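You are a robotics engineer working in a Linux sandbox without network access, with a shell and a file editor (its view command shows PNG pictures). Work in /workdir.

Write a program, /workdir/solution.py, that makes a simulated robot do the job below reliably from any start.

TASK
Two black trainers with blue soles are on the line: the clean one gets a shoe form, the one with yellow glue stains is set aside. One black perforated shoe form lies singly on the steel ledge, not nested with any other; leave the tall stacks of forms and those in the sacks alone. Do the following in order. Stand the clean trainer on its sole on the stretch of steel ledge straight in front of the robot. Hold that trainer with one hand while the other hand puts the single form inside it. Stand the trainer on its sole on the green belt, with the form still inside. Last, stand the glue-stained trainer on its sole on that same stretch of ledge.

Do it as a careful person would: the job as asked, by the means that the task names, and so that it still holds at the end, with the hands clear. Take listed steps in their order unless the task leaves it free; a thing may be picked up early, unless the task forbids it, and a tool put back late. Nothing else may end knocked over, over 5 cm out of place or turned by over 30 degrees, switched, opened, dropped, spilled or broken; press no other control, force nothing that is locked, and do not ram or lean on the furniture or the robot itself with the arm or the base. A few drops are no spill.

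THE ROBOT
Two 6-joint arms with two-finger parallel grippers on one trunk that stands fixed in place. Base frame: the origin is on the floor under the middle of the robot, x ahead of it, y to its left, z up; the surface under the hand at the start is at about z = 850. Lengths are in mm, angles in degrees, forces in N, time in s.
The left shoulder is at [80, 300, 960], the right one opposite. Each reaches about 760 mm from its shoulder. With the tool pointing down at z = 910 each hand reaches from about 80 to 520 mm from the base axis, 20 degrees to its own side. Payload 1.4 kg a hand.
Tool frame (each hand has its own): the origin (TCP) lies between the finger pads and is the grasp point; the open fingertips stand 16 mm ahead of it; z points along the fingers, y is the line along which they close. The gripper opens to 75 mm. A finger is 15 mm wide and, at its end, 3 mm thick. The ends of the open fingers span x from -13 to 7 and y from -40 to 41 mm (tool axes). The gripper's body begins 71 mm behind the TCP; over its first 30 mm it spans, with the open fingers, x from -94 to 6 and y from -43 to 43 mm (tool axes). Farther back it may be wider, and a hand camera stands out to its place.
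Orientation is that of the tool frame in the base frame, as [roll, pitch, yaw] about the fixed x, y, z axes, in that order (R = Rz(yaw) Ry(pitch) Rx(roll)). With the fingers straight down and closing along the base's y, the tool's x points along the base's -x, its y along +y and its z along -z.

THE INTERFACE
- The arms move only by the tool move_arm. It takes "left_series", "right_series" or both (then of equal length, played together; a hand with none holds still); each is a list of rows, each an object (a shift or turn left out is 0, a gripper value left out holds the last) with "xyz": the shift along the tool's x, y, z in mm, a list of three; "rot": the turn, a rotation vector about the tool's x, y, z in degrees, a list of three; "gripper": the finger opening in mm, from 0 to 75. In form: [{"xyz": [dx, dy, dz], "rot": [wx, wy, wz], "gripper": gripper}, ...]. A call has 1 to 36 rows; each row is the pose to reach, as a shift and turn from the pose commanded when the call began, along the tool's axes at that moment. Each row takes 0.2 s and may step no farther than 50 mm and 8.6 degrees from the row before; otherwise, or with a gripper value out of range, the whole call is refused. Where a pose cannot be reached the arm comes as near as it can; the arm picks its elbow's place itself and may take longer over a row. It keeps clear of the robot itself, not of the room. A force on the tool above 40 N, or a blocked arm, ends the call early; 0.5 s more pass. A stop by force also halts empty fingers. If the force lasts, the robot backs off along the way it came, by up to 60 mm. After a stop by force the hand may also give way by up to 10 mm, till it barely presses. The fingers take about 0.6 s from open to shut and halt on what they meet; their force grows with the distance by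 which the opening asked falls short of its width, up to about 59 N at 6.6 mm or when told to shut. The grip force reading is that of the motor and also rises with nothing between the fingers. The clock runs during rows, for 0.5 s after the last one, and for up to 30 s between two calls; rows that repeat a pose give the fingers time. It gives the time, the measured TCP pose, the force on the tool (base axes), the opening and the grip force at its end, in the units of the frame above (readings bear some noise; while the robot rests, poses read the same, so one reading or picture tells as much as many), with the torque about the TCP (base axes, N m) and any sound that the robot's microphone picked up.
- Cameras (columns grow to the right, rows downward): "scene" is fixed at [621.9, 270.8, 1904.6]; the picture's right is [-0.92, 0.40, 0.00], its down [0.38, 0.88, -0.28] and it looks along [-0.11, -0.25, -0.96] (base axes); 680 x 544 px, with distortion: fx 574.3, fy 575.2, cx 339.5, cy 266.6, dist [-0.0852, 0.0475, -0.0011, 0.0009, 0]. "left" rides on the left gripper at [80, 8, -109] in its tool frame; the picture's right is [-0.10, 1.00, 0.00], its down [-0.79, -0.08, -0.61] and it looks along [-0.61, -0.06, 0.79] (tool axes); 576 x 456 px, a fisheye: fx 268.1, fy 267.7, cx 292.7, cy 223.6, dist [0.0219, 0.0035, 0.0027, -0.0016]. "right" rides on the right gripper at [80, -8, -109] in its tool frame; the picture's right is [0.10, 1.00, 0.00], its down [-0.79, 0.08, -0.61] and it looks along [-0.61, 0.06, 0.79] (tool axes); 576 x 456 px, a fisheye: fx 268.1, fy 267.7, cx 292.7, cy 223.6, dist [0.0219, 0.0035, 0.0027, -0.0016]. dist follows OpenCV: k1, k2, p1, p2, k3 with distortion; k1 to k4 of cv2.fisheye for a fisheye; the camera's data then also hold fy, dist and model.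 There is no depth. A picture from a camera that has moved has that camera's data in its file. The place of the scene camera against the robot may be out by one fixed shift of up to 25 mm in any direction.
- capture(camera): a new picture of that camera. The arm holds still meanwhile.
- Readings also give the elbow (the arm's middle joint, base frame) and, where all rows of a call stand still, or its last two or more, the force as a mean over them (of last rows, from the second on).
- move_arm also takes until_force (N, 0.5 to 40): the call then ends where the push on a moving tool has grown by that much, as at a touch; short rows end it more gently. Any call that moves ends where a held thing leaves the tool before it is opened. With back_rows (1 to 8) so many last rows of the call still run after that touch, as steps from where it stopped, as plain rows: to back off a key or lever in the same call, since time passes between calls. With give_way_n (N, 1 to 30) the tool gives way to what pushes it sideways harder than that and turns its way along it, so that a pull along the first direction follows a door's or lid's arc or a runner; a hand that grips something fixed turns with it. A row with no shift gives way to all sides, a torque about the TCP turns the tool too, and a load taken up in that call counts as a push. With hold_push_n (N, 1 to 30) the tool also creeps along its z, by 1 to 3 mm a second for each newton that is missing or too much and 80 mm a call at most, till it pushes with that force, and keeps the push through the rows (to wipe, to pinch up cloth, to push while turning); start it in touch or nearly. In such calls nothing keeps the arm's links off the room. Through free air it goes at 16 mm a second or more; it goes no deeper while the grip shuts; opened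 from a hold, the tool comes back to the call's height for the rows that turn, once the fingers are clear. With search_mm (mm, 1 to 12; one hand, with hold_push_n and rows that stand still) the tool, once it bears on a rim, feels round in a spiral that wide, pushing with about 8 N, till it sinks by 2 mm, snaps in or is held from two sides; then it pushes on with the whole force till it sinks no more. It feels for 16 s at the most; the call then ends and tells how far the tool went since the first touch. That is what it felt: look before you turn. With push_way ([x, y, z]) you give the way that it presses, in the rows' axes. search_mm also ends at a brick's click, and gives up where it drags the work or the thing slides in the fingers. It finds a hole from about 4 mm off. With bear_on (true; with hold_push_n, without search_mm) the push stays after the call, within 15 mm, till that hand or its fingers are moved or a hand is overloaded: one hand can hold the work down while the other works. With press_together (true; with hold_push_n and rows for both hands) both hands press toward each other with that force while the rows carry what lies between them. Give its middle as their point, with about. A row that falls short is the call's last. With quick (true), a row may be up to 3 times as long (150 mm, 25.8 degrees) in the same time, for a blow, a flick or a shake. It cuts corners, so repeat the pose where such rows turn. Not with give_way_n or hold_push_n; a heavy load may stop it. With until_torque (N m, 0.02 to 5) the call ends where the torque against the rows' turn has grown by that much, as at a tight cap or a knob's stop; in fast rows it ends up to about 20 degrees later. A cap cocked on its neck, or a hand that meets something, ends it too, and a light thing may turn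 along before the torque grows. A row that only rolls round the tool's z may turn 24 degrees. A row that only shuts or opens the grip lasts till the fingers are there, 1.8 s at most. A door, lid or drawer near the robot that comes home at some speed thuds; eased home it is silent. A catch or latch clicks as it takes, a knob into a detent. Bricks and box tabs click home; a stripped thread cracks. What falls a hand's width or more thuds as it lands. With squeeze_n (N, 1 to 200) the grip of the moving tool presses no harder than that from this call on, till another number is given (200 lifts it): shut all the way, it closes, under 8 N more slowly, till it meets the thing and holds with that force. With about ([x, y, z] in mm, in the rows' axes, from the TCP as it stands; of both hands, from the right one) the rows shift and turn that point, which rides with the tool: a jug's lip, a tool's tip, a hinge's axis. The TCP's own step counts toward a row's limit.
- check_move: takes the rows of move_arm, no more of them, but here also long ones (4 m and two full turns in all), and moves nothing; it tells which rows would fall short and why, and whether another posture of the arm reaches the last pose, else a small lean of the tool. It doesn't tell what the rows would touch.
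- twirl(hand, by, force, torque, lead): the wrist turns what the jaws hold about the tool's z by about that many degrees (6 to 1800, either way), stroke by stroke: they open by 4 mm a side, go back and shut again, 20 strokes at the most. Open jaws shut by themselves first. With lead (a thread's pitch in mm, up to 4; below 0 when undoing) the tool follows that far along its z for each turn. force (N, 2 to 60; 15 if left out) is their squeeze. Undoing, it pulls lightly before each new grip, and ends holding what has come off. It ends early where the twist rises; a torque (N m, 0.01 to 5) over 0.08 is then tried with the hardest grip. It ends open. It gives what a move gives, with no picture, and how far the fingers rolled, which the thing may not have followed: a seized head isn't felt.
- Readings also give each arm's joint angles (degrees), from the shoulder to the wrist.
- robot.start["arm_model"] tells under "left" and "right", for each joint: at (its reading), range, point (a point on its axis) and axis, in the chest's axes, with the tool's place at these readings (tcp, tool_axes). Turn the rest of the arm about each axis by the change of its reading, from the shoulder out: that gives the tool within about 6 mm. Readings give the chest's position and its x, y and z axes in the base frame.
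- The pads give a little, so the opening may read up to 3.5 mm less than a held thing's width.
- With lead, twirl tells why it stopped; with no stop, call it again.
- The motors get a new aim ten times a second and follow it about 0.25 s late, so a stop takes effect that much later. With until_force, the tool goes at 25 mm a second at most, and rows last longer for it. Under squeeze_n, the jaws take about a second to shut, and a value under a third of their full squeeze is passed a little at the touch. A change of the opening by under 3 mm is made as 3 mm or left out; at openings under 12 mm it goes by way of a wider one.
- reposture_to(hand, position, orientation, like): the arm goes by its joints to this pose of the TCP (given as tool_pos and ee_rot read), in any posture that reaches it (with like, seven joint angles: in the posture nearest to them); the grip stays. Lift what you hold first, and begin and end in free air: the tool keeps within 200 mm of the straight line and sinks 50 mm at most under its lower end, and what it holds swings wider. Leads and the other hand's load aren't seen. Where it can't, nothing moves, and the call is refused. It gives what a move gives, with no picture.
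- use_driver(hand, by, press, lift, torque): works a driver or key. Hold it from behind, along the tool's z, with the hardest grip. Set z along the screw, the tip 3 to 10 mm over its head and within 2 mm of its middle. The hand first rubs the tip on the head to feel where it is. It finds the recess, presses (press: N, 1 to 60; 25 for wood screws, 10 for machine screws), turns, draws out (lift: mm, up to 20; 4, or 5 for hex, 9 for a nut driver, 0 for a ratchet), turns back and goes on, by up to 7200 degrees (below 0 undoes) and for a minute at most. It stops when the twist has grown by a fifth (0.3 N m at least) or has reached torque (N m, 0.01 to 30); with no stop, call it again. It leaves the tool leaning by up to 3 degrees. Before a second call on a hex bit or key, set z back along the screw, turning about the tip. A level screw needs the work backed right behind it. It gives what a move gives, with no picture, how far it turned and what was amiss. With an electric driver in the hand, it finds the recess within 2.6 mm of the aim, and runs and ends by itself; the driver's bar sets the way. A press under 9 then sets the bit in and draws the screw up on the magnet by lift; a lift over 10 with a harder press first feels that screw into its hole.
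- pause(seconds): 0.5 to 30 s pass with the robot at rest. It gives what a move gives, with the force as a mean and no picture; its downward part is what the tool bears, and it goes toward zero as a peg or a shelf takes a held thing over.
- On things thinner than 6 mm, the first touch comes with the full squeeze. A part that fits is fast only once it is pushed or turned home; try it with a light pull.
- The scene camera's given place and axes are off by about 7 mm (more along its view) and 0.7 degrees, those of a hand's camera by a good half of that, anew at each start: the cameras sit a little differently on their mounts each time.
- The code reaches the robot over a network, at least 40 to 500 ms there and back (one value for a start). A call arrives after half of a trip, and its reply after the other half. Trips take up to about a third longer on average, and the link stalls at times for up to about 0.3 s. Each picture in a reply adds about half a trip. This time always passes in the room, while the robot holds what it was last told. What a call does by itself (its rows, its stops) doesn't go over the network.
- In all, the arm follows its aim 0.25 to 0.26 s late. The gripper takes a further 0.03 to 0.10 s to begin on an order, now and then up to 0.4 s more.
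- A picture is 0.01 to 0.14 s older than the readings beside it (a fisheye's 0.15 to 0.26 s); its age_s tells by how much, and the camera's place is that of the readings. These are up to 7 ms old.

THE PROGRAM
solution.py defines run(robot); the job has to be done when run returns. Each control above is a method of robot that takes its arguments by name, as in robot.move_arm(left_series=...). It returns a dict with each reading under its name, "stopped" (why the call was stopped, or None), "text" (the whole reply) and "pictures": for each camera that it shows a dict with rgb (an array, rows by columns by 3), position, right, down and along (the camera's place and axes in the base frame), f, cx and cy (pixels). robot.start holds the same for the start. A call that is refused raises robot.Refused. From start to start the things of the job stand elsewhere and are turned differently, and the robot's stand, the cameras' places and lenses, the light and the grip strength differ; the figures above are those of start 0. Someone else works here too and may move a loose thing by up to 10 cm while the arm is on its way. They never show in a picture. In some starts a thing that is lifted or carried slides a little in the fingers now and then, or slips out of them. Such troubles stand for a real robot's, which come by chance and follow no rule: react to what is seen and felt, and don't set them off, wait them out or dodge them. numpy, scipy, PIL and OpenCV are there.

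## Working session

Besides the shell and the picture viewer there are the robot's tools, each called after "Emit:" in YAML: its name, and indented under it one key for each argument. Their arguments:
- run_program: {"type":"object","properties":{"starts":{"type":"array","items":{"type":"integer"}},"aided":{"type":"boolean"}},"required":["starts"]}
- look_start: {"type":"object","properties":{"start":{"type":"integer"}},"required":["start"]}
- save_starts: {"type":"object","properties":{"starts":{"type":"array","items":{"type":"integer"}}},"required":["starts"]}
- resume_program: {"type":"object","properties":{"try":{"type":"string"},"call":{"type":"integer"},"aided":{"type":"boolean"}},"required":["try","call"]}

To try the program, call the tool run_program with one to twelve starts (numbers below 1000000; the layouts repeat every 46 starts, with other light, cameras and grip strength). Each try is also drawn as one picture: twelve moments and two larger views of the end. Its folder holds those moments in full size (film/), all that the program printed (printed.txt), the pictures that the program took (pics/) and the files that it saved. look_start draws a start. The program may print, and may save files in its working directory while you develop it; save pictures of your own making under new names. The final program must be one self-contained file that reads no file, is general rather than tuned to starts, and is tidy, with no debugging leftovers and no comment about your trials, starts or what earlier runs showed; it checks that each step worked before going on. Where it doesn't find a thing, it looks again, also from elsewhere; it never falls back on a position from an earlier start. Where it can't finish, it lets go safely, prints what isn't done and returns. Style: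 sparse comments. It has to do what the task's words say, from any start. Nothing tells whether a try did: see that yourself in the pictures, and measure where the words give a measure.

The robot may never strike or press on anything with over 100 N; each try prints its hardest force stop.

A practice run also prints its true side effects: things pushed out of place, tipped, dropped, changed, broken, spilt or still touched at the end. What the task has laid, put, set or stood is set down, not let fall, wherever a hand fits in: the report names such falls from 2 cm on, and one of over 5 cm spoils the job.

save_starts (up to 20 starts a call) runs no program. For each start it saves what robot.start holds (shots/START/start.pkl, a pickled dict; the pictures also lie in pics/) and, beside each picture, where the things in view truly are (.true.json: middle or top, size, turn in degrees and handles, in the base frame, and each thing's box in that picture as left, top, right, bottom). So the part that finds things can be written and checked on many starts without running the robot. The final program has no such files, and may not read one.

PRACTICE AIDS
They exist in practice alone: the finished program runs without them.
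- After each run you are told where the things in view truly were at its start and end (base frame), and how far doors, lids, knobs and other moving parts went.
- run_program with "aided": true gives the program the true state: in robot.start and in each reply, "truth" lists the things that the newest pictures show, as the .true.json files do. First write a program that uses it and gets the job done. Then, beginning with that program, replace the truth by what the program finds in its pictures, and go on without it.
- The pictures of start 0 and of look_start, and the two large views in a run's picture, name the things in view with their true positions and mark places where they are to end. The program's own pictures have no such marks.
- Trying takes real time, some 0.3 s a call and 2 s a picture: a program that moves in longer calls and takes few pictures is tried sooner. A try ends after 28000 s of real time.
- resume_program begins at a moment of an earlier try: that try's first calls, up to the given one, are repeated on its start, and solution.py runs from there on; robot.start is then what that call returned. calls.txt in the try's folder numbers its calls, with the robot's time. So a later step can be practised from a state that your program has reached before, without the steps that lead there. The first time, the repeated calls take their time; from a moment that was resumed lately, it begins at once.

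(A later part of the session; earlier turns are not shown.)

```bash
cd /workdir; cat src/c_arm.py; cat src/bb_find.py
```

```text
# ---------------------------------------------------------------- arms

HOME = np.array([0, -45, 125, 60, 0, 0.0])
NARROW = 20.0
NO_LOAD = np.zeros((0, 4))


class Arm:
    def __init__(self, cell, hand):
        self.cell, self.hand = cell, hand
        self.aim = self.at()
        side = SIDE[hand]
        right, along = np.array([-0.097 * side, 0.995, -0.001]), np.array([-0.609, -0.060 * side, 0.791])
        axes = Rot.from_matrix(np.c_[right, np.cross(along, right), along]).as_matrix()
        self.mount = self.given_mount = pose(axes, [80, 7.9 * side, -109.4])
        self.mount_share = 0.0
        self.error = np.zeros(4)  # how the tool is really turned and raised against its readings
        self.working = None  # the name of the thing that the fingers are at, and the grasp
        self.held = None  # the tool's pose in the frame of a form that it has lifted

    def calibrate(self, picture):
        """Finds where the hand's camera really sits from how it sees the open fingers."""
        sigma = [0.4, 0.4, 0.4, 3, 3, 4]
        view = Camera(picture), OPEN_FINGERS, lambda x: inv(self.given_mount @ nudge(x))
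        x, (share,) = refine([view], slide(view, np.zeros(6), sigma, 18)[0], sigma, centre=np.zeros(6))
        if share > max(self.mount_share, 0.6):
            self.mount, self.mount_share = self.given_mount @ nudge(x), share

    def camera(self, calibrate=False):
        """A new picture with the tool's pose, and with the hand itself masked."""
        self.cell.reading = self.cell.robot.pause(seconds=0.5)
        picture = self.cell.robot.capture(camera=self.hand)["pictures"][self.hand]
        if calibrate:
            self.calibrate(picture)
        cam = Camera(picture)
        cam.tool = cam.T @ inv(self.given_mount)
        cam.T, cam.pivot = cam.tool @ self.mount, cam.tool[:3, 3]
        for points in finger_points(self.gap()):
            hide(cam, place(inv(self.mount), points), 4)
        cam.blind[305:, 150:440] = 1
        return cam

    def at(self):
        read = self.cell.reading
        R = Rot.from_euler("xyz", read[self.hand + "_ee_rot"], degrees=True).as_matrix()
        return pose(R, read[self.hand + "_tool_pos"])

    def here(self):
        """The commanded orientation at the measured place."""
        return pose(self.aim[:3, :3], self.at()[:3, 3])

    def gap(self):
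        return self.cell.reading[self.hand + "_finger_gap"]

    def other(self):
        return next(arm for arm in self.cell.arms.values() if arm is not self)

    def holds(self):
        return self.working[1].gaps[0] < self.gap() < self.working[1].gaps[1]

    def balls(self, q):
        return balls(self.hand, q, self.gap(), NO_LOAD if self.held is None else load("form", self.held))

    def joints(self):
        return inverse(self.hand, self.aim)[0]

    def corrected(self, T):
        """What the readings have to show for the tool to be at T."""
        return pose(nudge([*-self.error[:3], 0, 0, 0])[:3, :3] @ T[:3, :3], T[:3, 3] - [0, 0, self.error[3]])

    def play(self, path, opening=None, strict=True, **options):
        """Moves through the poses, or as near to them as the joints go."""
        grip = {} if opening is None else {"gripper": float(opening)}
        path = attainable(self.hand, np.array(path))
        for part in np.array_split(path, (len(path) - 1) // 36 + 1):
            rows = [{"xyz": D[:3, 3].tolist(), "rot": turned(np.eye(4), D).tolist(), **grip}
                    for D in inv(self.aim) @ part]
            reply = self.cell.reading = self.cell.robot.move_arm(**{self.hand + "_series": rows}, **options)
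            if reply["stopped"] or "out of reach" in reply["text"]:
                self.jump(attainable(self.hand, self.at()))
                if strict or reply["stopped"]:
                    raise Setback(f"the {self.hand} arm stopped: {reply['stopped'] or 'out of reach'}")
                return
            self.aim = part[-1]

    def line(self, T, step=20.0):
        self.play(straight(self.aim, T, step), strict=False)

    def grip(self, opening, squeeze=200):
        self.play([self.aim], opening, squeeze_n=squeeze)

    def jump(self, T):
        """A short move by the joints, after which the commanded pose is exactly known."""
        turn = Rot.from_matrix(T[:3, :3]).as_euler("xyz", degrees=True)
        self.aim = self.at()
        self.cell.reading = self.cell.robot.reposture_to(
            hand=self.hand, position=T[:3, 3].tolist(), orientation=turn.tolist())
        self.aim = self.at() if self.cell.reading["stopped"] else T

    def sweep(self, corners, opening=None, step=30):
        self.play(rows_along(np.array([self.joints(), *corners]), lambda q: forward(self.hand, q)[0], step), opening)

    def goto(self, T, opening=None, skip=()):
        """Moves through free air to T with the fingers near together, and opens them there."""
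        if self.held is None and self.gap() > 45:
            self.grip(NARROW)
        beside = self.other().balls(self.other().joints())

        def room(q):
            own = centres, radii = self.balls(q)
            above = (centres[..., 2] - TABLE - radii).min(-1)
            return np.minimum.reduce([self.cell.world.room(own, skip), between(own, beside), above + 10])

        low, scale = np.maximum(LOW + 4, [-100, -60, 20, -90, -90, -120]), np.array([7, 6, 5, 3.5, 2.5, 1.5])
        for margin in 32, 18, 8:
            corners = route(self.joints(), inverse(self.hand, T)[0], room, low, HIGH - 4, scale, margin)
            if corners:
                break
        else:
            raise Setback(f"no free way for the {self.hand} arm")
        self.sweep(corners[1:], step=32 if self.held is None else 24)
        if opening:
            self.grip(opening)

    def short_of(self, T):
        """The way that is left to T, for the fingers or for the tip of the form in them."""
        point = [0, 0, 0, 1] if self.held is None else inv(self.held) @ [62.5, 0, 0, 1]
        return ((T - self.at()) @ point)[:3]

    def lead(self, most):
        return np.clip(self.short_of(self.aim), [-12, -12, -most], [12, 12, 40])

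    def reach(self, T, step=12.0, tolerance=2.0, tries=3, axes=(1, 1, 1), most=12):
        """Leads the soft joints on until the readings show the tool at T. Returns what is left of the way."""
        for _ in range(tries):
            lead = self.lead(most)
            self.line(shift(*lead) @ T, step)
            miss = self.short_of(T)
            if np.linalg.norm(miss * axes) < tolerance:
                break
            T = shift(*np.where(axes, 0, -miss)) @ T
        return miss

    def follow(self, path):
        """Moves through the poses, making up for the arm's sag on the way."""
        for part in np.array_split(np.array(path), (len(path) - 1) // 9 + 1):
            lead = self.lead(5) * [0, 0, 1]
            way = [self.aim, *(shift(*lead) @ part)]
            self.play(np.concatenate([straight(a, b, 45) for a, b in zip(way, way[1:])]))


# ---------------------------------------------------------------- finding things

MESH = {"clean": TRAINER, "stained": TRAINER, "form": FORM}
HINGE, LABEL_RADIUS, LABEL_ANGLE, LABEL_WIDTH = np.array([26, 0, 74]), 44.2, 11.5, 14.4
CELL = 5.0
GRID = np.stack(np.meshgrid(np.arange(200, 1101, CELL), np.arange(-900, 901, CELL), indexing="ij"), -1)


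def grid_at(z):
    return np.dstack([GRID, np.full(GRID.shape[:2], z)])


def dark_mask(cam):
    value = cam.img.max(2)
    dark = (value < 0.5 * np.median(value)) & (cam.img[..., 1] < 1.35 * cam.img[..., 0] + 10)
    return cv2.morphologyEx(dark.astype(np.uint8), cv2.MORPH_CLOSE, np.ones((5, 5), np.uint8))


def silhouette(cam, mesh, T):
    return mesh.draw(cam, inv(cam.T) @ T)[0] > 0


def peaks(score, least, spacing, most):
    score, spots = score.copy(), []
    while len(spots) < most and score.max() > least:
        spots.append(GRID[np.unravel_index(score.argmax(), score.shape)])
        score[np.linalg.norm(GRID - spots[-1], axis=-1) < spacing] = 0
    return spots


def search(cam, mesh, spots, offset, radius):
    """Fits the standing mesh near these spots. Returns pairs of share and pose, best first, none overlapping."""
    back = inv(cam.T)
    view, sigma = (cam, mesh, lambda x: back @ stand(*x)), [40, 40, 8]
    fits = []
    for spot in spots:
        starts = [np.r_[(stand(*spot, h) @ shift(-offset))[:2, 3], h] for h in range(0, 360, 15)]
        for x, score in sorted((slide(view, x, sigma, radius) for x in starts), key=lambda fit: -fit[1])[:4]:
            if score > 0.2:
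                x, (share,) = refine([view], x, sigma, (6, 4, 2.5, 2.5))
                fits.append((share + 0.5 * slide(view, x, sigma, 1, 1)[1], stand(*x)))
    kept = []
    for share, T in sorted(fits, key=lambda fit: -fit[0]):
        if all(apart(T, other)[0] > 85 for _, other in kept):
            kept.append((share, T))
    return kept


def yellow_share(cam, T):
    r, g, b = cam.img[silhouette(cam, TRAINER, T)].T
    return np.mean((r > 1.8 * b + 15) & (g > 1.4 * b + 10) & (r > 0.9 * g))


def find_tongue(cam, T):
    """From the tongue's violet label: the tongue's angle over the level, and how far the trainer
    stands ahead and to the left of T. None if the label is not seen."""
    r, g, b = np.moveaxis(cam.img, 2, 0)
    violet = (cam.cues[BLUE] > 0.35) & (r > 0.7 * g) & (b > 40) & (cam.blind == 0)
    _, parts, stats, _ = cv2.connectedComponentsWithStats(violet.astype(np.uint8))
    for k in np.argsort(-stats[1:, cv2.CC_STAT_AREA])[:3] + 1:
        core = parts == k
        near = cv2.dilate(core.astype(np.uint8), np.ones((3, 3), np.uint8)) > 0
        v, u = np.nonzero(near & (r > 0.7 * g) & (b - g > 0.5 * np.median((b - g)[core])))
        if len(u) > 80 and v.min() > 0:
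            rays = cam.ray(np.c_[u, v]) @ T[:3, :3]
            rays /= np.linalg.norm(rays, axis=1, keepdims=True)
            distance = LABEL_WIDTH / (12**0.5 * rays[:, 1].std())
            x, y, z = (inv(T) @ cam.T)[:3, 3] + distance * rays.mean(0) - HINGE
            angle = np.arcsin(np.clip(z / LABEL_RADIUS, -0.95, 0.95))
            if abs(np.hypot(x, z) - LABEL_RADIUS) < 20 and abs(y) < 15 and x < 5:
                return np.degrees(angle) - LABEL_ANGLE, x + LABEL_RADIUS * np.cos(angle), y
    return None


def find_trainers(cam, expected=()):
    blue = cam.lookup(cam.cues[BLUE] > 0.42, grid_at(TABLE + 25), False)
    spots = peaks(cv2.GaussianBlur(blue.astype(np.float32), (0, 0), 3), 0.12, 70, 6)
    return search(cam, TRAINER, spots + [(T @ shift(-50))[:2, 3] for T in expected], -50, 30)


def find_forms(cam, trainers):
    dark = dark_mask(cam)
    for T in trainers:
        dark[silhouette(cam, TRAINER, T)] = 0
    dark = cam.lookup(dark, grid_at(TABLE + 18), 0.5).astype(np.float32)
    blob = cv2.GaussianBlur(dark, (0, 0), 4) - cv2.GaussianBlur(dark, (0, 0), 12)
    blob[(GRID[..., 0] < 290) | (GRID[..., 0] > 800) | (np.abs(GRID[..., 1]) > 560)] = 0
    return search(cam, FORM, peaks(blob, 0.3, 60, 6), 0, 12)


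def align(scene, hands, things):
    """Fits the things and the errors of all cameras together, and corrects the cameras.
    Returns the things, the scene camera's error and the hand cameras that agree with it."""
    names, n = list(things), 3 * len(things)
    hand_sigma, errors, cams = [3, 3, 3, 7, 7, 7], [np.zeros(6)], [scene]
    for cam in hands:
        views = [(cam, MESH[k], lambda e, k=k, cam=cam: inv(cam.moved(e)) @ things[k]) for k in names]
        loose = [3, 3, 3, 15, 15, 8]
        fits = [refine(views, refine([view], slide(view, np.zeros(6), loose, 44)[0], loose)[0], loose)
                for view in views]
        error, shares = max(fits, key=lambda fit: fit[1].sum())
        if shares.sum() > 1.3:
            errors.append(error)
            cams.append(cam)
    model = lambda i, j: lambda x: inv(cams[i].moved(x[n + 6 * i:n + 6 * i + 6])) @ stand(*x[3 * j:3 * j + 3])
    views = [(cam, MESH[k], model(i, j)) for i, cam in enumerate(cams) for j, k in enumerate(names)]
    x = np.concatenate([[*things[k][:2, 3], heading(things[k])] for k in names] + errors)
    sigma = [100, 100, 20] * len(names) + [0.7, 0.7, 0.7, 15, 15, 15] + hand_sigma * (len(cams) - 1)
    x, shares = refine(views, x, sigma, (4, 3, 2.5, 2.5), np.r_[x[:n], 0 * x[n:]])
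    for cam, error in zip(cams, x[n:].reshape(-1, 6)):
        cam.T = cam.moved(error)
    align.shares, align.x = shares, x
    return {k: stand(*x[3 * j:3 * j + 3]) for j, k in enumerate(names)}, x[n:n + 6], cams[1:]


def find_ledge(cam, depth=250):
    """The x of the ledge's middle, from its two long edges."""
    x, y = np.meshgrid(np.arange(200.0, 760), np.arange(-300.0, 500, 5), indexing="ij")
    top = sample(cam.cues[WHITE], cam.project(np.dstack([x, y, 0 * x + TABLE])))
    step = np.clip(top[6:] - top[:-6], -0.4, 0.4).mean(1)
    return x[np.argmax(np.abs(step[:-depth]) - step[depth:]) + 3, 0] + depth / 2


def find_stacks(cams, ledge):
    """Cells of the ledge over which no camera sees through a column of more than a trainer's height."""
    solid = np.abs(GRID[..., 0] - ledge) < 135
    for cam in cams:
        dark = cv2.dilate(dark_mask(cam), np.ones((3, 3), np.uint8))
        clear = sum(1 - cam.lookup(dark, grid_at(TABLE + z), 1) for z in range(6, 140, 12))
        solid &= clear < 2
    return cv2.morphologyEx(solid.astype(np.uint8), cv2.MORPH_OPEN, np.ones((5, 5), np.uint8))
```

```bash
cd /workdir; cat src/a_kin.py; cat dev/hooks.py
```

```text
"""Puts the single shoe form into the clean trainer and sets the glue-stained trainer aside.

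Lengths are in mm, angles in degrees, poses are 4 x 4 matrices. A trainer's or form's own frame
lies in the middle of its underside, with x toward the toe.
"""
from contextlib import suppress
from itertools import cycle, product

import cv2
import numpy as np
from scipy.interpolate import CubicSpline
from scipy.spatial.transform import Rotation as Rot

SIDE = {"left": 1, "right": -1}
TABLE = 850.0
X, Y, Z = range(3)


class Setback(Exception):
    """A step did not work out."""


# ---------------------------------------------------------------- poses and kinematics

def shift(x=0.0, y=0.0, z=0.0):
    T = np.zeros(np.broadcast(x, y, z).shape + (4, 4)) + np.eye(4)
    T[..., 0, 3], T[..., 1, 3], T[..., 2, 3] = x, y, z
    return T


def spin(axis, angle):
    a, i, j = np.radians(angle), (axis + 1) % 3, (axis + 2) % 3
    T = np.zeros(np.shape(a) + (4, 4)) + np.eye(4)
    T[..., i, i] = T[..., j, j] = np.cos(a)
    T[..., j, i], T[..., i, j] = np.sin(a), -np.sin(a)
    return T


def pose(R, p):
    T = shift(*p)
    T[:3, :3] = R
    return T


def inv(T):
    return np.linalg.inv(T)


def place(T, points):
    return np.asarray(points) @ np.swapaxes(T[..., :3, :3], -1, -2) + T[..., None, :3, 3]


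def stand(x, y, heading, z=TABLE):
    return shift(x, y, z) @ spin(Z, heading)


def tool(x, y, z, azimuth, pitch, roll=0.0):
    """Fingers toward the azimuth, pitched below level; at roll 0 they close level, camera below."""
    return shift(x, y, z) @ spin(Z, azimuth) @ spin(Y, 90 + pitch) @ spin(Z, roll)


def heading(T):
    return np.degrees(np.arctan2(T[..., 1, 0], T[..., 0, 0]))


def tilt(T):
    return np.degrees(np.arccos(np.clip(T[..., 2, 2], -1, 1)))


def wrap(angle):
    return (angle + 180) % 360 - 180


def turned(A, B):
    return np.degrees(Rot.from_matrix(B[..., :3, :3] @ np.swapaxes(A[..., :3, :3], -1, -2)).as_rotvec())


def apart(A, B):
    return np.linalg.norm(A[..., :3, 3] - B[..., :3, 3], axis=-1), np.linalg.norm(turned(A, B), axis=-1)


def blend(A, B, shares):
    v = np.radians(turned(A, B))
    return np.array([pose(Rot.from_rotvec(v * s).as_matrix() @ A[:3, :3], (1 - s) * A[:3, 3] + s * B[:3, 3])
                     for s in shares])


def straight(A, B, step=25.0):
    distance, angle = apart(A, B)
    n = int(max(distance / step, angle / min(6, step / 3))) + 1
    return blend(A, B, np.arange(1, n + 1) / n)


UPPER_ARM, FOREARM, ELBOW_BEND, WRIST = 264.0, 252.2, 13.76, 73.8
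FLANGE = shift(43.3, 0, 166.7)
LOW = np.array([-148.0, -88, 2, -88, -88, -118])
HIGH = np.array([173.0, 118, 175, 88, 88, 118])


def arm_base(hand):
    return np.array([60.0, 300 * SIDE[hand], 960])


def forward(hand, q):
    """The poses of the tool, the wrist, the forearm and the upper arm."""
    q = np.moveaxis(q, -1, 0)
    upper = shift(*arm_base(hand)) @ spin(Z, q[0]) @ shift(20) @ spin(Y, q[1])
    fore = upper @ shift(z=UPPER_ARM) @ spin(Y, q[2])
    wrist = fore @ spin(Y, -ELBOW_BEND) @ shift(z=FOREARM) @ spin(Y, q[3] + ELBOW_BEND)
    return wrist @ shift(z=WRIST) @ spin(X, -q[4]) @ spin(Z, q[5]) @ FLANGE, wrist, fore, upper


def inverse(hand, T):
    """Joint angles, and how far (mm or degrees) they are from the arm's limits; negative beyond them."""
    palm = T @ inv(FLANGE)
    x, y, z = np.moveaxis(palm[..., :3, 3] - arm_base(hand), -1, 0)
    swing = np.degrees(np.arctan2(y, x))
    R = spin(Z, -swing) @ palm
    yaw = np.degrees(np.arcsin(np.clip(R[..., 1, 2], -1, 1)))
    pitch = np.arctan2(R[..., 0, 2], R[..., 2, 2]) % (2 * np.pi)
    roll = heading(spin(X, yaw) @ spin(Y, -np.degrees(pitch)) @ R)
    r, h = np.hypot(x, y) - 20 - WRIST * np.sin(pitch), z - WRIST * np.cos(pitch)
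    bend = np.arccos(np.clip((r * r + h * h - UPPER_ARM**2 - FOREARM**2) / (2 * UPPER_ARM * FOREARM), -1, 0.997))
    lean = np.degrees(np.arctan2(r, h) - np.arctan2(FOREARM * np.sin(bend), UPPER_ARM + FOREARM * np.cos(bend)))
    elbow = np.degrees(bend) + ELBOW_BEND
    q = np.stack([swing, lean, elbow, np.degrees(pitch) - lean - elbow, yaw, roll], -1)
    return q, np.minimum(UPPER_ARM + FOREARM - np.hypot(r, h), np.minimum(q - LOW, HIGH - q).min(-1))


def attainable(hand, T):
    return forward(hand, np.clip(inverse(hand, T)[0], LOW + 0.5, HIGH - 0.5))[0]


# ---------------------------------------------------------------- collisions and routes

FINGER_BALLS = np.array([(-1, 2, 9, 8), (-7, 4, -12, 14), (-14, 8, -36, 19), (-8, 12, -58, 18), (-50, 8, -58, 22)], float)
HAND_BALLS = np.array([(-18, 22, -88, 26), (-18, -22, -88, 26), (-68, 22, -88, 28), (-68, -22, -88, 28),
                       (-43, 0, -128, 34), (80, 0, -113, 22), (45, 0, -128, 16), (10, 0, -135, 16)], float)
LINK_BALLS = [np.array([(0, 0, 37, 38), (0, 0, 74, 37), (-45, 0, 74, 35)], float),
              np.array([(0, 0, 0, 47), (-50, 0, 35, 50), (-60, 0, 85, 37), (-60, 0, 125, 33), (-60, 0, 165, 33),
                        (-60, 0, 205, 36), (-60, 0, 245, 41)], float),
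              np.array([(0, 0, 140, 32), (0, 0, 205, 38)], float)]
ARM_BALLS = len(HAND_BALLS) + sum(map(len, LINK_BALLS))


def balls(hand, q, gap, load=np.zeros((0, 4))):
    """Centres and radii of balls that cover the arm, those of the fingers and their load first."""
    finger = FINGER_BALLS + [0, gap / 2, 0, 0]
    groups = [np.r_[finger, finger * [1, -1, 1, 1], load, HAND_BALLS], *LINK_BALLS]
    centres = [place(T, group[:, :3]) for T, group in zip(forward(hand, q), groups)]
    return np.concatenate(centres, -2), np.concatenate(groups)[:, 3]


def between(one, other):
    (a, a_radii), (b, b_radii) = one, other
    squares = (a * a).sum(-1)[..., None] + (b * b).sum(-1)[..., None, :] - 2 * a @ np.swapaxes(b, -1, -2)
    return (np.sqrt(np.maximum(squares, 0)) - a_radii[:, None] - b_radii).min((-1, -2))


def distance_to(blocks, T, points):
    """Distance to a thing at T. Each of its upright blocks is (back, front, radius, top) along its x."""
    x, y, z = np.moveaxis(place(inv(T), points), -1, 0)
    nearest = np.inf
    for back, front, radius, top in blocks:
        side, over = np.sqrt((x - np.clip(x, back, front))**2 + y * y) - radius, z - top
        outside = np.sqrt(np.maximum(side, 0)**2 + np.maximum(over, 0)**2)
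        nearest = np.minimum(nearest, outside + np.minimum(np.maximum(side, over), 0))
    return nearest


def route(start, goal, room, low, high, scale, margin):
    """Corners of a path from start to goal on which room(states) keeps the margin, or None."""
    ends = np.array([start, goal])
    at_ends = room(ends)

    def free(a, b):
        states = np.linspace(a, b, int(np.abs((b - a) * scale).max() / 14) + 2)
        away = np.linalg.norm((states[:, None] - ends) * scale, axis=-1)
        return (room(states) >= np.minimum(margin, (at_ends - 2 + 0.08 * away).min(1))).all()

    if free(start, goal):
        return [start, goal]
    rng = np.random.default_rng(0)
    trees = [([start], [None]), ([goal], [None])]

    def grow(tree, target, longest):
        nodes, parents = tree
        distance = np.linalg.norm((np.array(nodes) - target) * scale, axis=1)
        k = int(np.argmin(distance))
        new = nodes[k] + (target - nodes[k]) * min(1, longest / max(distance[k], 1e-6))
        if not free(nodes[k], new):
            return False
        nodes.append(new)
        parents.append(k)
        return True

    def branch(tree):
        k, nodes = len(tree[0]) - 1, []
        while k is not None:
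            nodes.append(tree[0][k])
            k = tree[1][k]
        return nodes

    for i in range(1500):
        near = start + (goal - start) * rng.random() + rng.normal(size=len(start)) * (40 + i / 3) / scale
        one, other = trees[i % 2], trees[1 - i % 2]
        if grow(one, np.clip(near, low, high), 90) and grow(other, one[0][-1], np.inf):
            path = branch(trees[0])[::-1] + branch(trees[1])[1:]
            break
    else:
        return None
    for _ in range(60):
        if len(path) > 2:
            i, j = np.sort(rng.choice(len(path) - 1, 2, replace=False))
            a, b = (path[k] + (path[k + 1] - path[k]) * rng.random() for k in (i, j))
            if j > i + 1 and free(path[i], path[j + 1]):
                path[i + 1:j + 1] = []
            elif free(a, b):
                path[i + 1:j + 1] = [a, b]
    corners = [0]
    while corners[-1] < len(path) - 1:
        k = corners[-1]
        corners.append(next((j for j in range(len(path) - 1, k + 1, -1) if free(path[k], path[j])), k + 1))
    return [path[k] for k in corners]


def rows_along(corners, to_pose, step=30.0):
    """Tool poses along a path in short steps, slower at its corners."""
    path = []
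    for a, b in zip(corners, corners[1:]):
        fine = to_pose(np.linspace(a, b, 21))
        distance, angle = apart(fine[:-1], fine[1:])
        n = int(20 * max(distance.max() / step, angle.max() / (step / 4.6))) + 1
        shares = np.r_[0.4, np.arange(n) + 1, n + 0.6, n + 1] / (n + 1)
        path += list(to_pose(a + np.outer(shares, b - a)))
    return path


# ======== dev hooks (not in the final file)
import pickle, signal, time, traceback, functools
np.set_printoptions(precision=1, suppress=True, linewidth=200)
TIMES, SNAPS = {}, {}
LOG, OUT, STATE = [], [], {"said": {}, "true": {}, "calls": 0}


def say(*a):
    OUT.append("%4.0f %3d " % (STATE.get("t", 0), STATE["calls"]) + " ".join(map(str, a)))


def fmt(T):
    return "%.0f,%.0f,%.0f" % (*T[:2, 3], heading(T))


def desc(g):
    z = g.T[:3, 2]
    return f"{g.kind}{np.degrees(np.arctan2(z[1], z[0])):.0f}/{np.degrees(np.arcsin(-z[2])):.0f}"


def note(truth):
    out, true, said = [], STATE["true"], STATE["said"]
    for x in truth:
        if x["name"] == "steel ledge":
            STATE["ledge"] = x["top"][:2]
    yl = STATE.get("ledge", [0, 0])[1]
    for x in truth:
        n = x["name"]
        if n in ("trainer", "glue-stained trainer") or n == "shoe form" and -350 < x["centre"][1] - yl < 310:
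            k = {"t": "clean", "g": "stained", "s": "form"}[n[0]]
            true[k] = stand(*x["centre"][:2], x["yaw"] + 90, x["foot_top_z"][0])
            c = x["centre"]
            if k == "form" and "clean" in true and apart(true[k], true["clean"])[0] < 170:
                c = ["in", *np.round(place(inv(true["clean"]), [c])[0])]
            line = f"{k} {' '.join(map(str, c))} h{wrap(x['yaw'] + 90)} t{x['tilt']} z{x['foot_top_z'][0]}"
            if said.get(k) != line:
                out.append(line)
            said[k] = line
    for x in truth:
        n = x["name"]
        if "tongue" in n or "dial" in n:
            k = min((k for k in true if k != "form"), key=lambda k: np.linalg.norm(true[k][:2, 3] - x["centre"][:2]), default="?")
            if said.get((n, k)) is not None and abs(said[n, k] - x["now"]) > 1.5 or (n, k) not in said:
                out.append(f"{k[0]}.{n[-4:]} {x['now']}")
                said[n, k] = x["now"]
    if out:
        say("    TRUE", " | ".join(out).replace(".0", ""))


class Proxy:
    def __init__(self, robot):
        self.robot, self.start, self.Refused = robot, robot.start, robot.Refused

    def __getattr__(self, name):
        def call(**kw):
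            STATE["calls"] += 1
            t0 = time.time()
            try:
                r = getattr(self.robot, name)(**kw)
                TIMES[name] = TIMES.get(name, 0) + time.time() - t0
            except self.Refused as e:
                say("REFUSED", name, str(e)[:200])
                raise
            STATE["t"] = r.get("time_s", STATE.get("t", 0))
            if r.get("stopped"):
                say("STOPPED", r["stopped"])
            if name == "capture":
                LOG.append([STATE.get("tag", ""), kw["camera"], dict(r)])
                note(r.get("truth") or [])
            elif "sound" in r and r["sound"]:
                say("SOUND", r["sound"])
            return r
        return call


def hook(cls, name, before=None, after=None):
    inner = getattr(cls, name)

    def outer(self, *a, **kw):
        if before:
            before(self, *a, **kw)
        result = None
        try:
            result = inner(self, *a, **kw)
            return result
        except Setback as e:
            if not getattr(e, "said", 0):
                e.said = 1
                say("SETBACK", e)
            raise
        finally:
            if after:
                after(self, result, *a, **kw)
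    setattr(cls, name, outer)


def errors(self, *a):
    if self.world:
        say("  world", " | ".join(f"{k} {fmt(T)}" for k, T in self.world.things.items()))


def surveyed(self, *a):
    if self.world:
        w = self.world
        say("survey ledge", w.ledge, w.right, w.left, STATE.get("ledge"), (align.shares * 100).astype(int), [round(a.mount_share, 2) for a in self.arms.values()])
        errors(self)
        STATE["stacks"] = (w.to_stacks < 0)


def looked(self, result, arm, name=None, *a, **kw):
    if getattr(self, "seen", None) is None:
        return
    (cam, T, share, x), self.seen = self.seen, None
    name = name if isinstance(name, str) else "form"
    LOG[-1][0] = f"{name} {share:.2f}"
    LOG[-1][2]["fit"] = (name, T, cam.blind)
    G = inv(arm.mount @ T)
    say(f"  look#{len(LOG) - 1} {name} {share:.2f}", x, "tcp", G[:3, 3], "lead", np.round(arm.aim[:3, 3] - arm.at()[:3, 3]))


def state(arm):
    r, h = arm.cell.reading, arm.hand
    return f"{h[0]} lead {np.round(arm.aim[:3, 3] - arm.at()[:3, 3])} F {np.round(r[h + '_contact_force'])} gap {arm.gap()}"


def dev(self, tag, arm, cams=("scene",)):
    STATE["tag"] = tag
    say("  " + tag, state(arm))
    for cam in cams if "truth" in self.robot.start else ():
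        self.robot.capture(camera=cam)
    STATE["tag"] = ""


hook(Cell, "overview", before=lambda self: say("OVERVIEW"))
Cell.dev = lambda self, tag, arm: dev(self, tag, arm, (arm.hand,))
hook(Cell, "survey", after=surveyed)
hook(Cell, "review", after=errors)
hook(Cell, "look", after=looked)
hook(Cell, "in_hand", after=lambda self, r, arm, cam: say("  inhand %.2f" % self.in_hand_seen[0], self.in_hand_seen[1], arm.held[:3, 3]))
hook(Cell, "tongue", after=lambda self, r, arm: say(f"  tongue#{len(LOG) - 1}", np.round(getattr(self, "tongue_seen", 0)), state(arm)))
hook(Cell, "slip_under", after=lambda self, r, *a: say("UNDER", r))
hook(Cell, "move", before=lambda self, name, hand, g, goal: say("MOVE", name, hand, desc(g), fmt(goal), "%.1f" % self.world.total))
hook(Cell, "put_in", before=lambda self, hand, f, h: say("FILL", hand, desc(f), desc(h)))
hook(Cell, "take", after=lambda self, r, arm, *a: say("  taken", state(arm)))
hook(Cell, "let_go", before=lambda self, arm: dev(self, "letgo", arm, ()))
hook(Arm, "follow", after=lambda self, r, *a: dev(self.cell, "followed", self))
hook(Arm, "goto")
hook(World, "next_move")


def plain(x):
    if isinstance(x, Grasp):
        return "grasp", next(i for i, g in enumerate(ALL_GRASPS) if g is x)
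    if isinstance(x, Arm):
        return "arm", x.hand
    if isinstance(x, (tuple, list)):
        return "seq", [plain(v) for v in x]
    return "raw", x


def rich(cell, x):
    kind, v = x
    return ALL_GRASPS[v] if kind == "grasp" else cell.arms[v] if kind == "arm" else tuple(rich(cell, u) for u in v) if kind == "seq" else v


ALL_GRASPS = [g for group in (GRASPS["clean"], FORM_GRASPS, HOLDS, FILLS) for g in group]


def snapshot(method):
    def take(cell, *args):
        if not cell.world:
            return
        keep = lambda o, *drop: {k: plain(v) for k, v in vars(o).items() if k not in drop}
        SNAPS[STATE["calls"]] = pickle.dumps(dict(
            method=method, args=plain(args), state=STATE, world={k: v for k, v in vars(cell.world).items() if k != "tried"},
            cell=keep(cell, "robot", "reading", "arms", "world", "seen", "swings"),
            reading={k: v for k, v in cell.reading.items() if k not in ("pictures", "truth")},
            arms={h: keep(a, "cell") for h, a in cell.arms.items()}))
        say("SNAP", method)
    return take


def restore(robot, blob):
    s = pickle.loads(blob)
    start, robot.start = robot.start, s["reading"]
    cell = Cell(robot)
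    robot.start = {**start, **({"truth": []} if AIDED else {})}
    STATE.update(s["state"])
    cell.world = World.__new__(World)
    vars(cell.world).update(s["world"], tried={k: [] for k in MESH})
    vars(cell).update({k: rich(cell, v) for k, v in s["cell"].items()})
    for h, a in cell.arms.items():
        vars(a).update({k: rich(cell, v) for k, v in s["arms"][h].items()})
    return cell, s["method"], rich(cell, s["args"])


for m in "insert", "put_in", "move":
    hook(Cell, m, before=snapshot(m))
STOP_AFTER, AIDED = None, True


class Enough(BaseException):
    pass


def stop_after(name):
    def stop(*a, **kw):
        raise Enough
    hook(Cell, name, after=stop)


real_run = run


def run(robot):
    def late(*a):
        raise TimeoutError("watchdog")
    signal.signal(signal.SIGALRM, late); signal.alarm(3000)
    t = time.time()
    try:
        note(robot.start.get("truth") or [])
        real_run(Proxy(robot))
    except Enough:
        pass
    except BaseException:
        say(traceback.format_exc())
        print(traceback.format_exc()[-600:])
    print("real s", round(time.time() - t), "calls", STATE["calls"], {k: round(v) for k, v in TIMES.items()})
    pickle.dump(SNAPS, open("snaps.pkl", "wb"))
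    open("log.txt", "w").write("\n".join(OUT) + "\n")
    pickle.dump(LOG, open("log.pkl", "wb"))
    pickle.dump(STATE, open("state.pkl", "wb"))
```

```bash
cd /workdir; cat src/b_vis.py; cat dev/lg dev/showlog.py dev/mk.sh dev/sub.py dev/env.py dev/plans
```

```text
# ---------------------------------------------------------------- pictures and outlines

BLACK, BLUE, WHITE, MIXED, HIDDEN = 1, 2, 3, 4, 5


class Camera:
    def __init__(self, pic):
        self.rgb = pic["rgb"]
        self.f = np.array([pic["f"], pic.get("fy", pic["f"])])
        self.c = np.array([pic["cx"], pic["cy"]])
        self.k = np.array(pic.get("dist", np.zeros(5)), float)
        self.fisheye = pic.get("model") == "fisheye"
        axes = np.array([pic["right"], pic["down"], pic["along"]], float).T
        self.T = pose(Rot.from_matrix(axes).as_matrix(), pic["position"])
        self.pivot = self.T[:3, 3]
        self.img = cv2.GaussianBlur(self.rgb.astype(np.float32), (0, 0), 0.7)
        self.cues = cues(self.img)
        self.blind = np.zeros(self.rgb.shape[:2], np.uint8)
        if self.fisheye:
            y, x = np.indices(self.blind.shape)
            self.blind[np.hypot(x - self.c[0], y - self.c[1]) > 1.12 * self.f[0]] = 1

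    def pixels(self, P):
        k = self.k
        if self.fisheye:
            r = np.hypot(P[..., 0], P[..., 1]) + 1e-9
            a = np.minimum(np.arctan2(r, P[..., 2]), 1.7)
            s = a * a
            n = P[..., :2] * (a * (1 + s * (k[0] + s * (k[1] + s * (k[2] + s * k[3])))) / r)[..., None]
        else:
            x, y = P[..., 0] / P[..., 2], P[..., 1] / P[..., 2]
            s = x * x + y * y
            m = 1 + s * (k[0] + s * (k[1] + s * k[4]))
            n = np.stack([x * m + 2 * k[2] * x * y + k[3] * (s + 2 * x * x),
                          y * m + k[2] * (s + 2 * y * y) + 2 * k[3] * x * y], -1)
        return n * self.f + self.c

    def project(self, P):
        return self.pixels(place(inv(self.T), P))

    def moved(self, error):
        """The camera's pose if its carrier is turned and shifted by this much."""
        return shift(*self.pivot) @ nudge(error) @ shift(*-self.pivot) @ self.T

    def lookup(self, mask, P, unseen):
        """The mask's values at these points of the room."""
        uv = np.round(self.project(P)).astype(int)
        u, v = np.moveaxis(np.clip(uv, 0, np.array(mask.shape[::-1]) - 1), -1, 0)
        return np.where((u == uv[..., 0]) & (v == uv[..., 1]) & (self.blind[v, u] == 0), mask[v, u], unseen)

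    def ray(self, uv):
        uv = np.asarray(uv, float).reshape(-1, 1, 2)
        K = np.array([[self.f[0], 0, self.c[0]], [0, self.f[1], self.c[1]], [0, 0, 1]])
        n = (cv2.fisheye.undistortPoints if self.fisheye else cv2.undistortPoints)(uv, K, self.k)[:, 0]
        return np.c_[n, np.ones(len(n))] @ self.T[:3, :3].T

    def on_plane(self, uv, z):
        d = self.ray(uv)
        return self.T[:3, 3] + d * ((z - self.T[2, 3]) / d[:, 2:])


def sample(img, uv):
    uv = uv.astype(np.float32)
    return cv2.remap(img, uv[..., 0], uv[..., 1], cv2.INTER_LINEAR, borderMode=cv2.BORDER_REPLICATE)


def cues(rgb):
    r, g, b = rgb[..., 0], rgb[..., 1], rgb[..., 2]
    return {BLACK: -np.log(np.maximum(np.maximum(r, g), b) + 12),
            BLUE: 2 * (b - 0.6 * r - 0.4 * g) / (b + 0.6 * r + 0.4 * g + 30),
            WHITE: np.log(np.minimum(np.minimum(r, g), b) + 12)}


class Mesh:
    """Quads between closed rings of points, each quad with a colour class."""

    def __init__(self, parts):
        points, quads, labels, self.part = [], [], [], []
        for n, (rings, label) in enumerate(parts):
            rings = np.asarray(rings, float)
            i = np.arange(rings[..., 0].size).reshape(rings.shape[:2]) + sum(map(len, points))
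            j = np.roll(i, -1, 1)
            quads.append(np.stack([i[:-1], i[1:], j[1:], j[:-1]], -1).reshape(-1, 4))
            labels.append(np.broadcast_to(label, i[:-1].shape).ravel())
            points.append(rings.reshape(-1, 3))
        self.points, self.quads, self.labels = map(np.concatenate, (points, quads, labels))
        sides = {}
        for f, quad in enumerate(self.quads):
            for a, b in zip(quad, np.roll(quad, -1)):
                sides.setdefault((min(a, b), max(a, b)), []).append(f)
        self.edges = np.array(list(sides))
        self.sides = np.array([(f[0], f[-1]) for f in sides.values()])

    def draw(self, cam, T):
        """Face numbers (from 1) as the camera sees the mesh at T, in the camera's frame."""
        P = place(T, self.points)
        uv, Q = cam.pixels(P), P[self.quads]
        mid = Q.mean(1)
        front = np.einsum("ij,ij->i", np.cross(Q[:, 2] - Q[:, 0], Q[:, 3] - Q[:, 1]), mid) < 0
        depth = np.linalg.norm(mid, axis=1)
        faces = np.zeros(cam.rgb.shape[:2], np.uint16)
        corners = np.round(uv * 16).astype(np.int32)[self.quads]
        for f in np.argsort(-depth):
            if front[f] and mid[f, 2] > 0:
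                cv2.fillConvexPoly(faces, corners[f], int(f) + 1, shift=4)
        return faces, uv, front, depth

    def outline(self, cam, T):
        """Visible edges between colour classes: edge, picture normal, cue, sign and length."""
        faces, uv, front, depth = self.draw(cam, T)
        a, b = self.sides.T
        e = np.flatnonzero((front[a] != front[b]) | (front[a] & ((a == b) | (self.labels[a] != self.labels[b]))))
        face = np.where(front[a[e]], a[e], b[e])
        p, q = uv[self.edges[e, 0]], uv[self.edges[e, 1]]
        mid, length = (p + q) / 2, np.linalg.norm(p - q, axis=1)
        normal = (p - q)[:, ::-1] * [1, -1] / (length[:, None] + 1e-9)
        normal *= np.sign(np.einsum("ij,ij->i", mid - uv[self.quads[face]].mean(1), normal))[:, None]
        label = np.r_[0, self.labels][faces]
        label[cam.blind > 0] = HIDDEN
        size = np.array(faces.shape[::-1])
        at = lambda img, s: img[tuple(np.clip(np.round(mid + s * normal), 0, size - 1).astype(int).T[::-1])]
        inner, outer = self.labels[face], at(label, 2.2)
        seen = (np.abs(np.r_[0, depth][at(faces, -0.5)] - depth[face]) < 25) & (at(label, -1.5) == inner)
        seen &= (outer != inner) & (outer < MIXED) & (inner < MIXED) & (at(label, 4) != HIDDEN)
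        seen &= (mid > 4).all(1) & (mid < size - 5).all(1) & (length > 0.3)
        cue = np.maximum(inner, outer)
        return e[seen], normal[seen], cue[seen], np.where(cue == inner, 1, -1)[seen], length[seen]


def find_edges(cam, mid, normal, cue, sign, reach):
    """Distance along each normal to the nearest strong edge of the right kind, and its strength."""
    s = np.arange(-reach - 2, reach + 2.1, 0.5)
    line = mid[:, None] + s[:, None] * normal[:, None]
    side = normal[:, None, ::-1] * [1, -1]
    rgb = sum(sample(cam.img, line + t * side) for t in (-1, 0, 1)) / 3
    c = cues(rgb)
    c = np.choose(cue[:, None] - 1, [c[BLACK], c[BLUE], c[WHITE]]) * sign[:, None]
    gate = np.clip((c[:, :-8] - c[:, 8:]) / 0.35, 0, 1)
    slope = np.linalg.norm(rgb[:, 2:-6] - rgb[:, 6:-2], axis=2)
    s = s[4:-4]
    peak = (slope >= np.roll(slope, 1, 1)) & (slope > np.roll(slope, -1, 1))
    peak[:, [0, -1]] = False
    strength = peak * gate * np.minimum(slope / 25, 1)
    k = np.clip(np.argmax(strength * (1 + slope / 200) * np.exp(-(s / reach) ** 2), 1), 1, len(s) - 2)
    i = np.arange(len(k))
    a, b, c = slope[i, k - 1], slope[i, k], slope[i, k + 1]
    return s[k] + 0.25 * np.clip((c - a) / np.maximum(2 * b - a - c, 1e-6), -1, 1), strength[i, k]


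def measure(view, x, reach):
    """How far the picture's edges lie from the outline as a function of x, their strengths and lengths."""
    cam, mesh, model = view
    e, normal, cue, sign, length = mesh.outline(cam, model(x))
    if len(e) < 12:
        return lambda v: np.zeros(1), np.zeros(1), np.ones(1)
    P = mesh.points[mesh.edges[e]].mean(1)
    mid = cam.pixels(place(model(x), P))
    found, strength = find_edges(cam, mid, normal, cue, sign, reach)
    return lambda v: found + ((mid - cam.pixels(place(model(v), P))) * normal).sum(1), strength, length


def refine(views, x, sigma, reaches=(8, 6, 4, 3, 2.5, 2.5), centre=None):
    """Fits x so that in each view (camera, mesh, model) the mesh at model(x) lies on the picture's edges.
    Returns x and for each view the share of the outline that fits."""
    x, sigma = np.array(x, float), np.asarray(sigma, float)
    centre = x.copy() if centre is None else centre
    for reach in reaches:
        parts = [measure(view, x, reach) for view in views]
        misses = lambda v: np.concatenate([miss(v) for miss, _, _ in parts])
        weight = np.concatenate([strength * np.minimum(length, 12) / 12 for _, strength, length in parts])
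        r = misses(x)
        J = np.stack([(r - misses(x + d)) / 0.05 for d in np.eye(len(x)) * 0.05], 1)
        for _ in range(3):
            w = weight / (1 + (r / (0.3 * reach)) ** 2) / (0.25 * reach)
            x += np.linalg.solve(J.T * w @ J + np.diag(sigma**-2), J.T @ (w * r) - (x - centre) / sigma**2)
            r = misses(x)
    return x, np.array([np.average((np.abs(miss(x)) < 1.6) & (strength > 0.25), weights=length)
                        for miss, strength, length in parts])


def slide(view, x, sigma, radius, step=2):
    """Slides the mesh's outline over the picture to where it fits best. Returns x and the score there."""
    cam, mesh, model = view
    sigma = np.asarray(sigma, float)
    e, normal, cue, sign, length = mesh.outline(cam, model(x))
    if len(e) < 12:
        return x, 0.0
    P = mesh.points[mesh.edges[e]].mean(1)
    at = lambda v: cam.pixels(place(model(v), P))
    g = np.arange(-(radius // step), radius // step + 1) * step
    shifts = np.stack(np.meshgrid(g, g), -1).reshape(-1, 2)
    score = np.zeros(len(shifts))
    mid = at(x)
    for kind in np.unique(cue):
        m = cue == kind
        spot, out = mid[m] + shifts[:, None], normal[m] * sign[m, None] * (1 + step)
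        drop = sample(cam.cues[kind], spot - out) - sample(cam.cues[kind], spot + out)
        score += np.clip(drop / 0.5, -0.5, 1) @ length[m] / length.sum()
    k = np.argmax(score * (1 - 0.1 * (shifts**2).sum(1) / radius**2))
    target, start = (mid + shifts[k]).ravel(), x
    for _ in range(3):
        now = at(x).ravel()
        J = np.stack([(at(x + d).ravel() - now) / 0.05 for d in np.eye(len(x)) * 0.05], 1)
        w = 2 / len(P)
        x = x + np.linalg.solve(w * J.T @ J + np.diag(sigma ** -2.0), w * J.T @ (target - now) - (x - start) / sigma**2)
    return x, score[k]


def ring(half, n=3):
    """A smooth closed ring from its left half, given from the heel to the toe."""
    half = np.asarray(half, float)
    loop = np.r_[half, half[-2:0:-1] * [1, -1, 1], half[:1]]
    return CubicSpline(np.arange(len(loop)), loop, bc_type="periodic")(np.arange(0, len(loop) - 1 - 1e-6, 1 / n))


def circle(r, z, n=12):
    a = np.arange(n) * -2 * np.pi / n
    return np.c_[r * np.cos(a), r * np.sin(a), np.full(n, z)]


def trainer_mesh(table):
    rings = np.array([ring(np.transpose(r)) for r in table])
    floor = lambda r: r * [1, 0, 1]
    x = (rings[2, :, 0] + np.roll(rings[2, :, 0], -1)) / 2
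    label = np.full((len(rings) + 1, len(x)), BLACK)
    label[:3] = label[-1] = BLUE
    label[3, (x > -103) & (x < 112)] = MIXED
    dial = np.array([circle(r, z) for r, z in ((12.5, -5), (12.5, 5), (0, 5))]) @ spin(Y, 8)[:3, :3].T + [48.8, 0, 81]
    tongue = ring([(-28, 0, 55), (-24, 16, 55), (-10, 28, 56), (10, 29, 63), (27, 19, 70), (32, 0, 74)], 2)
    tab = [[(x - 2, y, z), (x + 2, y, z + 1), (x + 2, -y, z + 1), (x - 2, -y, z)]
           for x, y, z in ((-118, 6, 84), (-127, 6, 106), (-127, 0, 107))]
    return Mesh([([floor(rings[0]), *rings, floor(rings[-1])], label), (dial, WHITE), ([tongue, floor(tongue)], BLACK), (tab, BLACK)])


def form_mesh(table, bulge=(0.8, 0.9)):
    x, w, h = CubicSpline(np.arange(table.shape[1]), table, axis=1)(np.arange(0, table.shape[1] - 0.9, 0.5))[:, :, None]
    a = np.radians(np.linspace(0, 180, 13))
    y = np.sign(np.cos(a)) * np.abs(np.cos(a)) ** bulge[0]
    y, z = w * np.r_[1, y, -1], 4 + (h - 4) * np.r_[0, np.abs(np.sin(a)) ** bulge[1], 0]
    z[:, [0, -1]] = 0
    rings = np.stack(np.broadcast_arrays(x, y, z), -1)
    label = np.full((len(rings), rings.shape[1]), BLACK)
    label[0] = label[:, -1] = MIXED
    return Mesh([([rings[0] * [1, 0, 1], *rings][::-1], label[::-1])])


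def finger_mesh():
    z = np.linspace(16, -50, 19)
    back, front, thick, inner = (np.interp(-z, [-16, -12, 5, 22, 40, 50], row) for row in (
        [-8, -11, -24, -37, -51, -59], [4.9, 7.6, 3.4, 7.3, 6.7, 7.1], [-0.7, 1.5, 7.4, 8.8, 16.8, 20.9],
        [38.2, 37.8, 37.9, 38.4, 38.9, 38.4]))
    rings = np.stack([np.c_[front, inner, z], np.c_[front, inner + thick, z],
                      np.c_[back, inner + 0.6 * thick, z], np.c_[back, inner, z]], 1)
    rings = np.r_[[0 * rings[0] + rings[0].mean(0)], rings]
    label = np.full((19, 4), BLACK)
    label[-1] = MIXED
    return Mesh([(rings, label), (rings[:, ::-1] * [1, -1, 1], label)])


def nudge(v):
    return pose(Rot.from_rotvec(np.radians(v[:3])).as_matrix(), v[3:])


def finger_points(gap):
    one = np.array([(5, 0, 17), (-8, 0, 17), (5, 3, 17), (6, 9, -5), (-24, 0, -5), (7, 23, -40), (8, 26, -62), (8, 0, -62), (-70, 0, -62)])
    return [(one + [0, gap / 2, 0]) * [1, s, 1] for s in (1, -1)]


def hide(cam, points, margin=3):
    """Marks what lies behind the hull of these points (camera frame) as not to be looked at."""
    mask = np.zeros_like(cam.blind)
    dense = (points[:, None] + points[None]).reshape(-1, 3) / 2
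    dense = dense[dense[:, 2] > 5]
    if len(dense):
        cv2.fillConvexPoly(mask, cv2.convexHull(np.round(cam.pixels(dense)).astype(np.int32)), 1)
        cam.blind |= cv2.dilate(mask, np.ones((2 * margin + 1,) * 2, np.uint8))


# Trainer: x, y, z of nine half rings from the sole up, over the collar and down to the insole.
TRAINER = trainer_mesh([
    [[-124, -118, -103, -84, -55, -20, 15, 50, 86, 110, 123, 128], [0, 19, 31, 37, 36, 33, 38, 42, 39, 29, 15, 0], [12, 7, 1, 0, 0, 0, 0, 0, 5, 9, 13, 14]],
    [[-126, -121, -108, -84, -55, -20, 15, 50, 86, 113, 126, 131], [0, 20, 35, 43, 43, 38, 44, 48, 45, 35, 19, 0], [18, 13, 8, 6, 5, 6, 5, 6, 10, 17, 21, 22]],
    [[-119, -115, -103, -84, -55, -20, 15, 50, 84, 108, 122, 127], [0, 18, 30, 37, 37, 35, 39, 43, 38, 27, 14, 0], [40, 40, 40, 38, 33, 29, 25, 23, 24, 29, 33, 36]],
    [[-119, -114, -102, -85, -55, -20, 15, 48, 79, 99, 111, 115], [0, 17, 30, 39, 41, 39, 40, 42, 37, 27, 14, 0], [60, 61, 60, 59, 60, 60, 60, 57, 53, 51, 51, 50]],
    [[-114, -110, -100, -84, -58, -28, 3, 32, 57, 70, 76, 78], [0, 16, 28, 35, 38, 39, 38, 35, 29, 21, 10, 0], [87, 85, 79, 72, 68, 69, 68, 66, 67, 67, 68, 67]],
    [[-115, -112, -101, -85, -60, -32, -5, 14, 26, 34, 38, 39], [0, 17, 30, 39, 41, 39, 38, 35, 27, 18, 10, 0], [93, 93, 87, 81, 75, 74, 74, 72, 74, 75, 77, 77]],
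    [[-110, -108, -99, -84, -59, -32, -5, 11, 22, 28, 31, 32], [0, 16, 28, 35, 37, 38, 37, 31, 23, 16, 8, 0], [98, 98, 93, 87, 79, 80, 78, 72, 74, 75, 76, 76]],
    [[-103, -101, -94, -83, -60, -32, -5, 10, 20, 26, 29, 30], [0, 13, 21, 27, 32, 33, 34, 29, 21, 15, 7, 0], [93, 94, 89, 83, 77, 77, 75, 70, 70, 72, 73, 73]],
    [[-112, -109, -99, -85, -60, -32, -5, 10, 20, 26, 29, 30], [0, 15, 27, 34, 37, 35, 35, 34, 28, 18, 9, 0], [33, 31, 27, 24, 22, 22, 22, 22, 22, 23, 22, 22]],
])
# Form: half width and height along its length.
FORM = form_mesh(np.array([[-62.3, -50.0, -32.0, -12.0, 10.0, 32.0, 48.0, 58.0, 62.5], [21.0, 25.5, 30.8, 33.7, 33.7, 30.5, 24.3, 15.4, 0.0], [37.5, 39.5, 38.3, 34.6, 28.3, 19.2, 9.8, 6.3, 3.3]]), (0.66, 2.1))
OPEN_FINGERS = finger_mesh()
#!/bin/sh
# dev/lg RUN [from-pattern]
sed -n "/${2:-.}/,\$p" /workdir/runs/$1/log.txt | cut -c1-230 | sed 's/\. / /g; s/\.\]/]/g; s/  */ /g; s/\[ /[/g'
exec(open('/workdir/dev/env.py').read())
L=pickle.load(open(sys.argv[1]+'/log.pkl','rb'))
idx=eval(sys.argv[2]) if len(sys.argv)>2 else range(len(L))
cols=int(sys.argv[3]) if len(sys.argv)>3 else 3
sc=float(sys.argv[4]) if len(sys.argv)>4 else 1
ims=[];lab=[]
for i in idx:
    tag,c,r=L[i];cam=Camera(r['pictures'][c]);items=[]
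    if 'fit' in r and len(sys.argv)<6:
        k,T,cam.blind=r['fit'];items=[(MESH[k],T)]
    im=overlay(cam,items,1,g=0.55);ims.append(im[:330,40:540] if c!='scene' else cv2.resize(im,(500,330)));lab.append(f'{i} {c} {tag}')
mont(ims,'/workdir/view/a.png',cols,sc,lab)
#!/bin/sh
cd /workdir; cat src/*.py $* > solution.py; python -c "import solution"
def sub(f,*pairs):
    f='/workdir/'+f;s=open(f).read()
    for a,b in zip(pairs[::2],pairs[1::2]):
        assert a in s,a
        s=s.replace(a,b)
    open(f,'w').write(s)
import sys,pickle,json,glob,os
sys.path.insert(0,'/workdir/dev')
exec(''.join(open(f).read() for f in sorted(glob.glob('/workdir/src/*.py'))))
from mont import mont
from cam import start,truth
np.set_printoptions(precision=1,suppress=True,linewidth=170)
def overlay(cam,items,s=2,crop=None,g=0.6):
    im=cv2.resize((255*(cam.rgb[...,::-1]/255.)**g).astype(np.uint8),None,fx=s,fy=s,interpolation=cv2.INTER_CUBIC)
    pts=[]
    for mesh,T in items:
        e,n,cue,sg,l=mesh.outline(cam,T);uv=(cam.pixels(place(T,mesh.points))+0.5)*s-0.5;pts.append(uv)
        for (a,b),c in zip(mesh.edges[e],cue): cv2.line(im,tuple(np.int32(uv[a]*16)),tuple(np.int32(uv[b]*16)),{1:(0,0,255),2:(0,255,255),3:(255,0,255)}[c],1,cv2.LINE_AA,4)
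    if crop:
        uv=np.concatenate(pts);c=(np.clip(uv.min(0),0,2000)+np.minimum(uv.max(0),im.shape[1::-1]))/2;im=cv2.getRectSubPix(im,crop,tuple(map(float,c)))
    return im
def rp(r,h): return pose(Rot.from_euler("xyz", r[h + "_ee_rot"], degrees=True).as_matrix(), r[h + "_tool_pos"])
STARTS=[s for s in range(60) if os.path.exists(f'/workdir/shots/{s}/start.pkl')]
#!/bin/bash
cd /workdir; (python dev/t_plan.py "range(0,46,2)" > /tmp/p0.txt & python dev/t_plan.py "range(1,46,2)" > /tmp/p1.txt; wait); sort -n /tmp/p0.txt /tmp/p1.txt | sed 's/>[-0-9,]*//g; s/:form[-0-9/]*//g; s/FILL \(.\) form-*[0-9]*.\([0-9]*\) tab0.[0-9]*/FILL\1\2/; s/:wall/w/g; s/:dial/d/g; s/:tab/t/g; s/\/[0-9]*//g' | cut -c1-170
```

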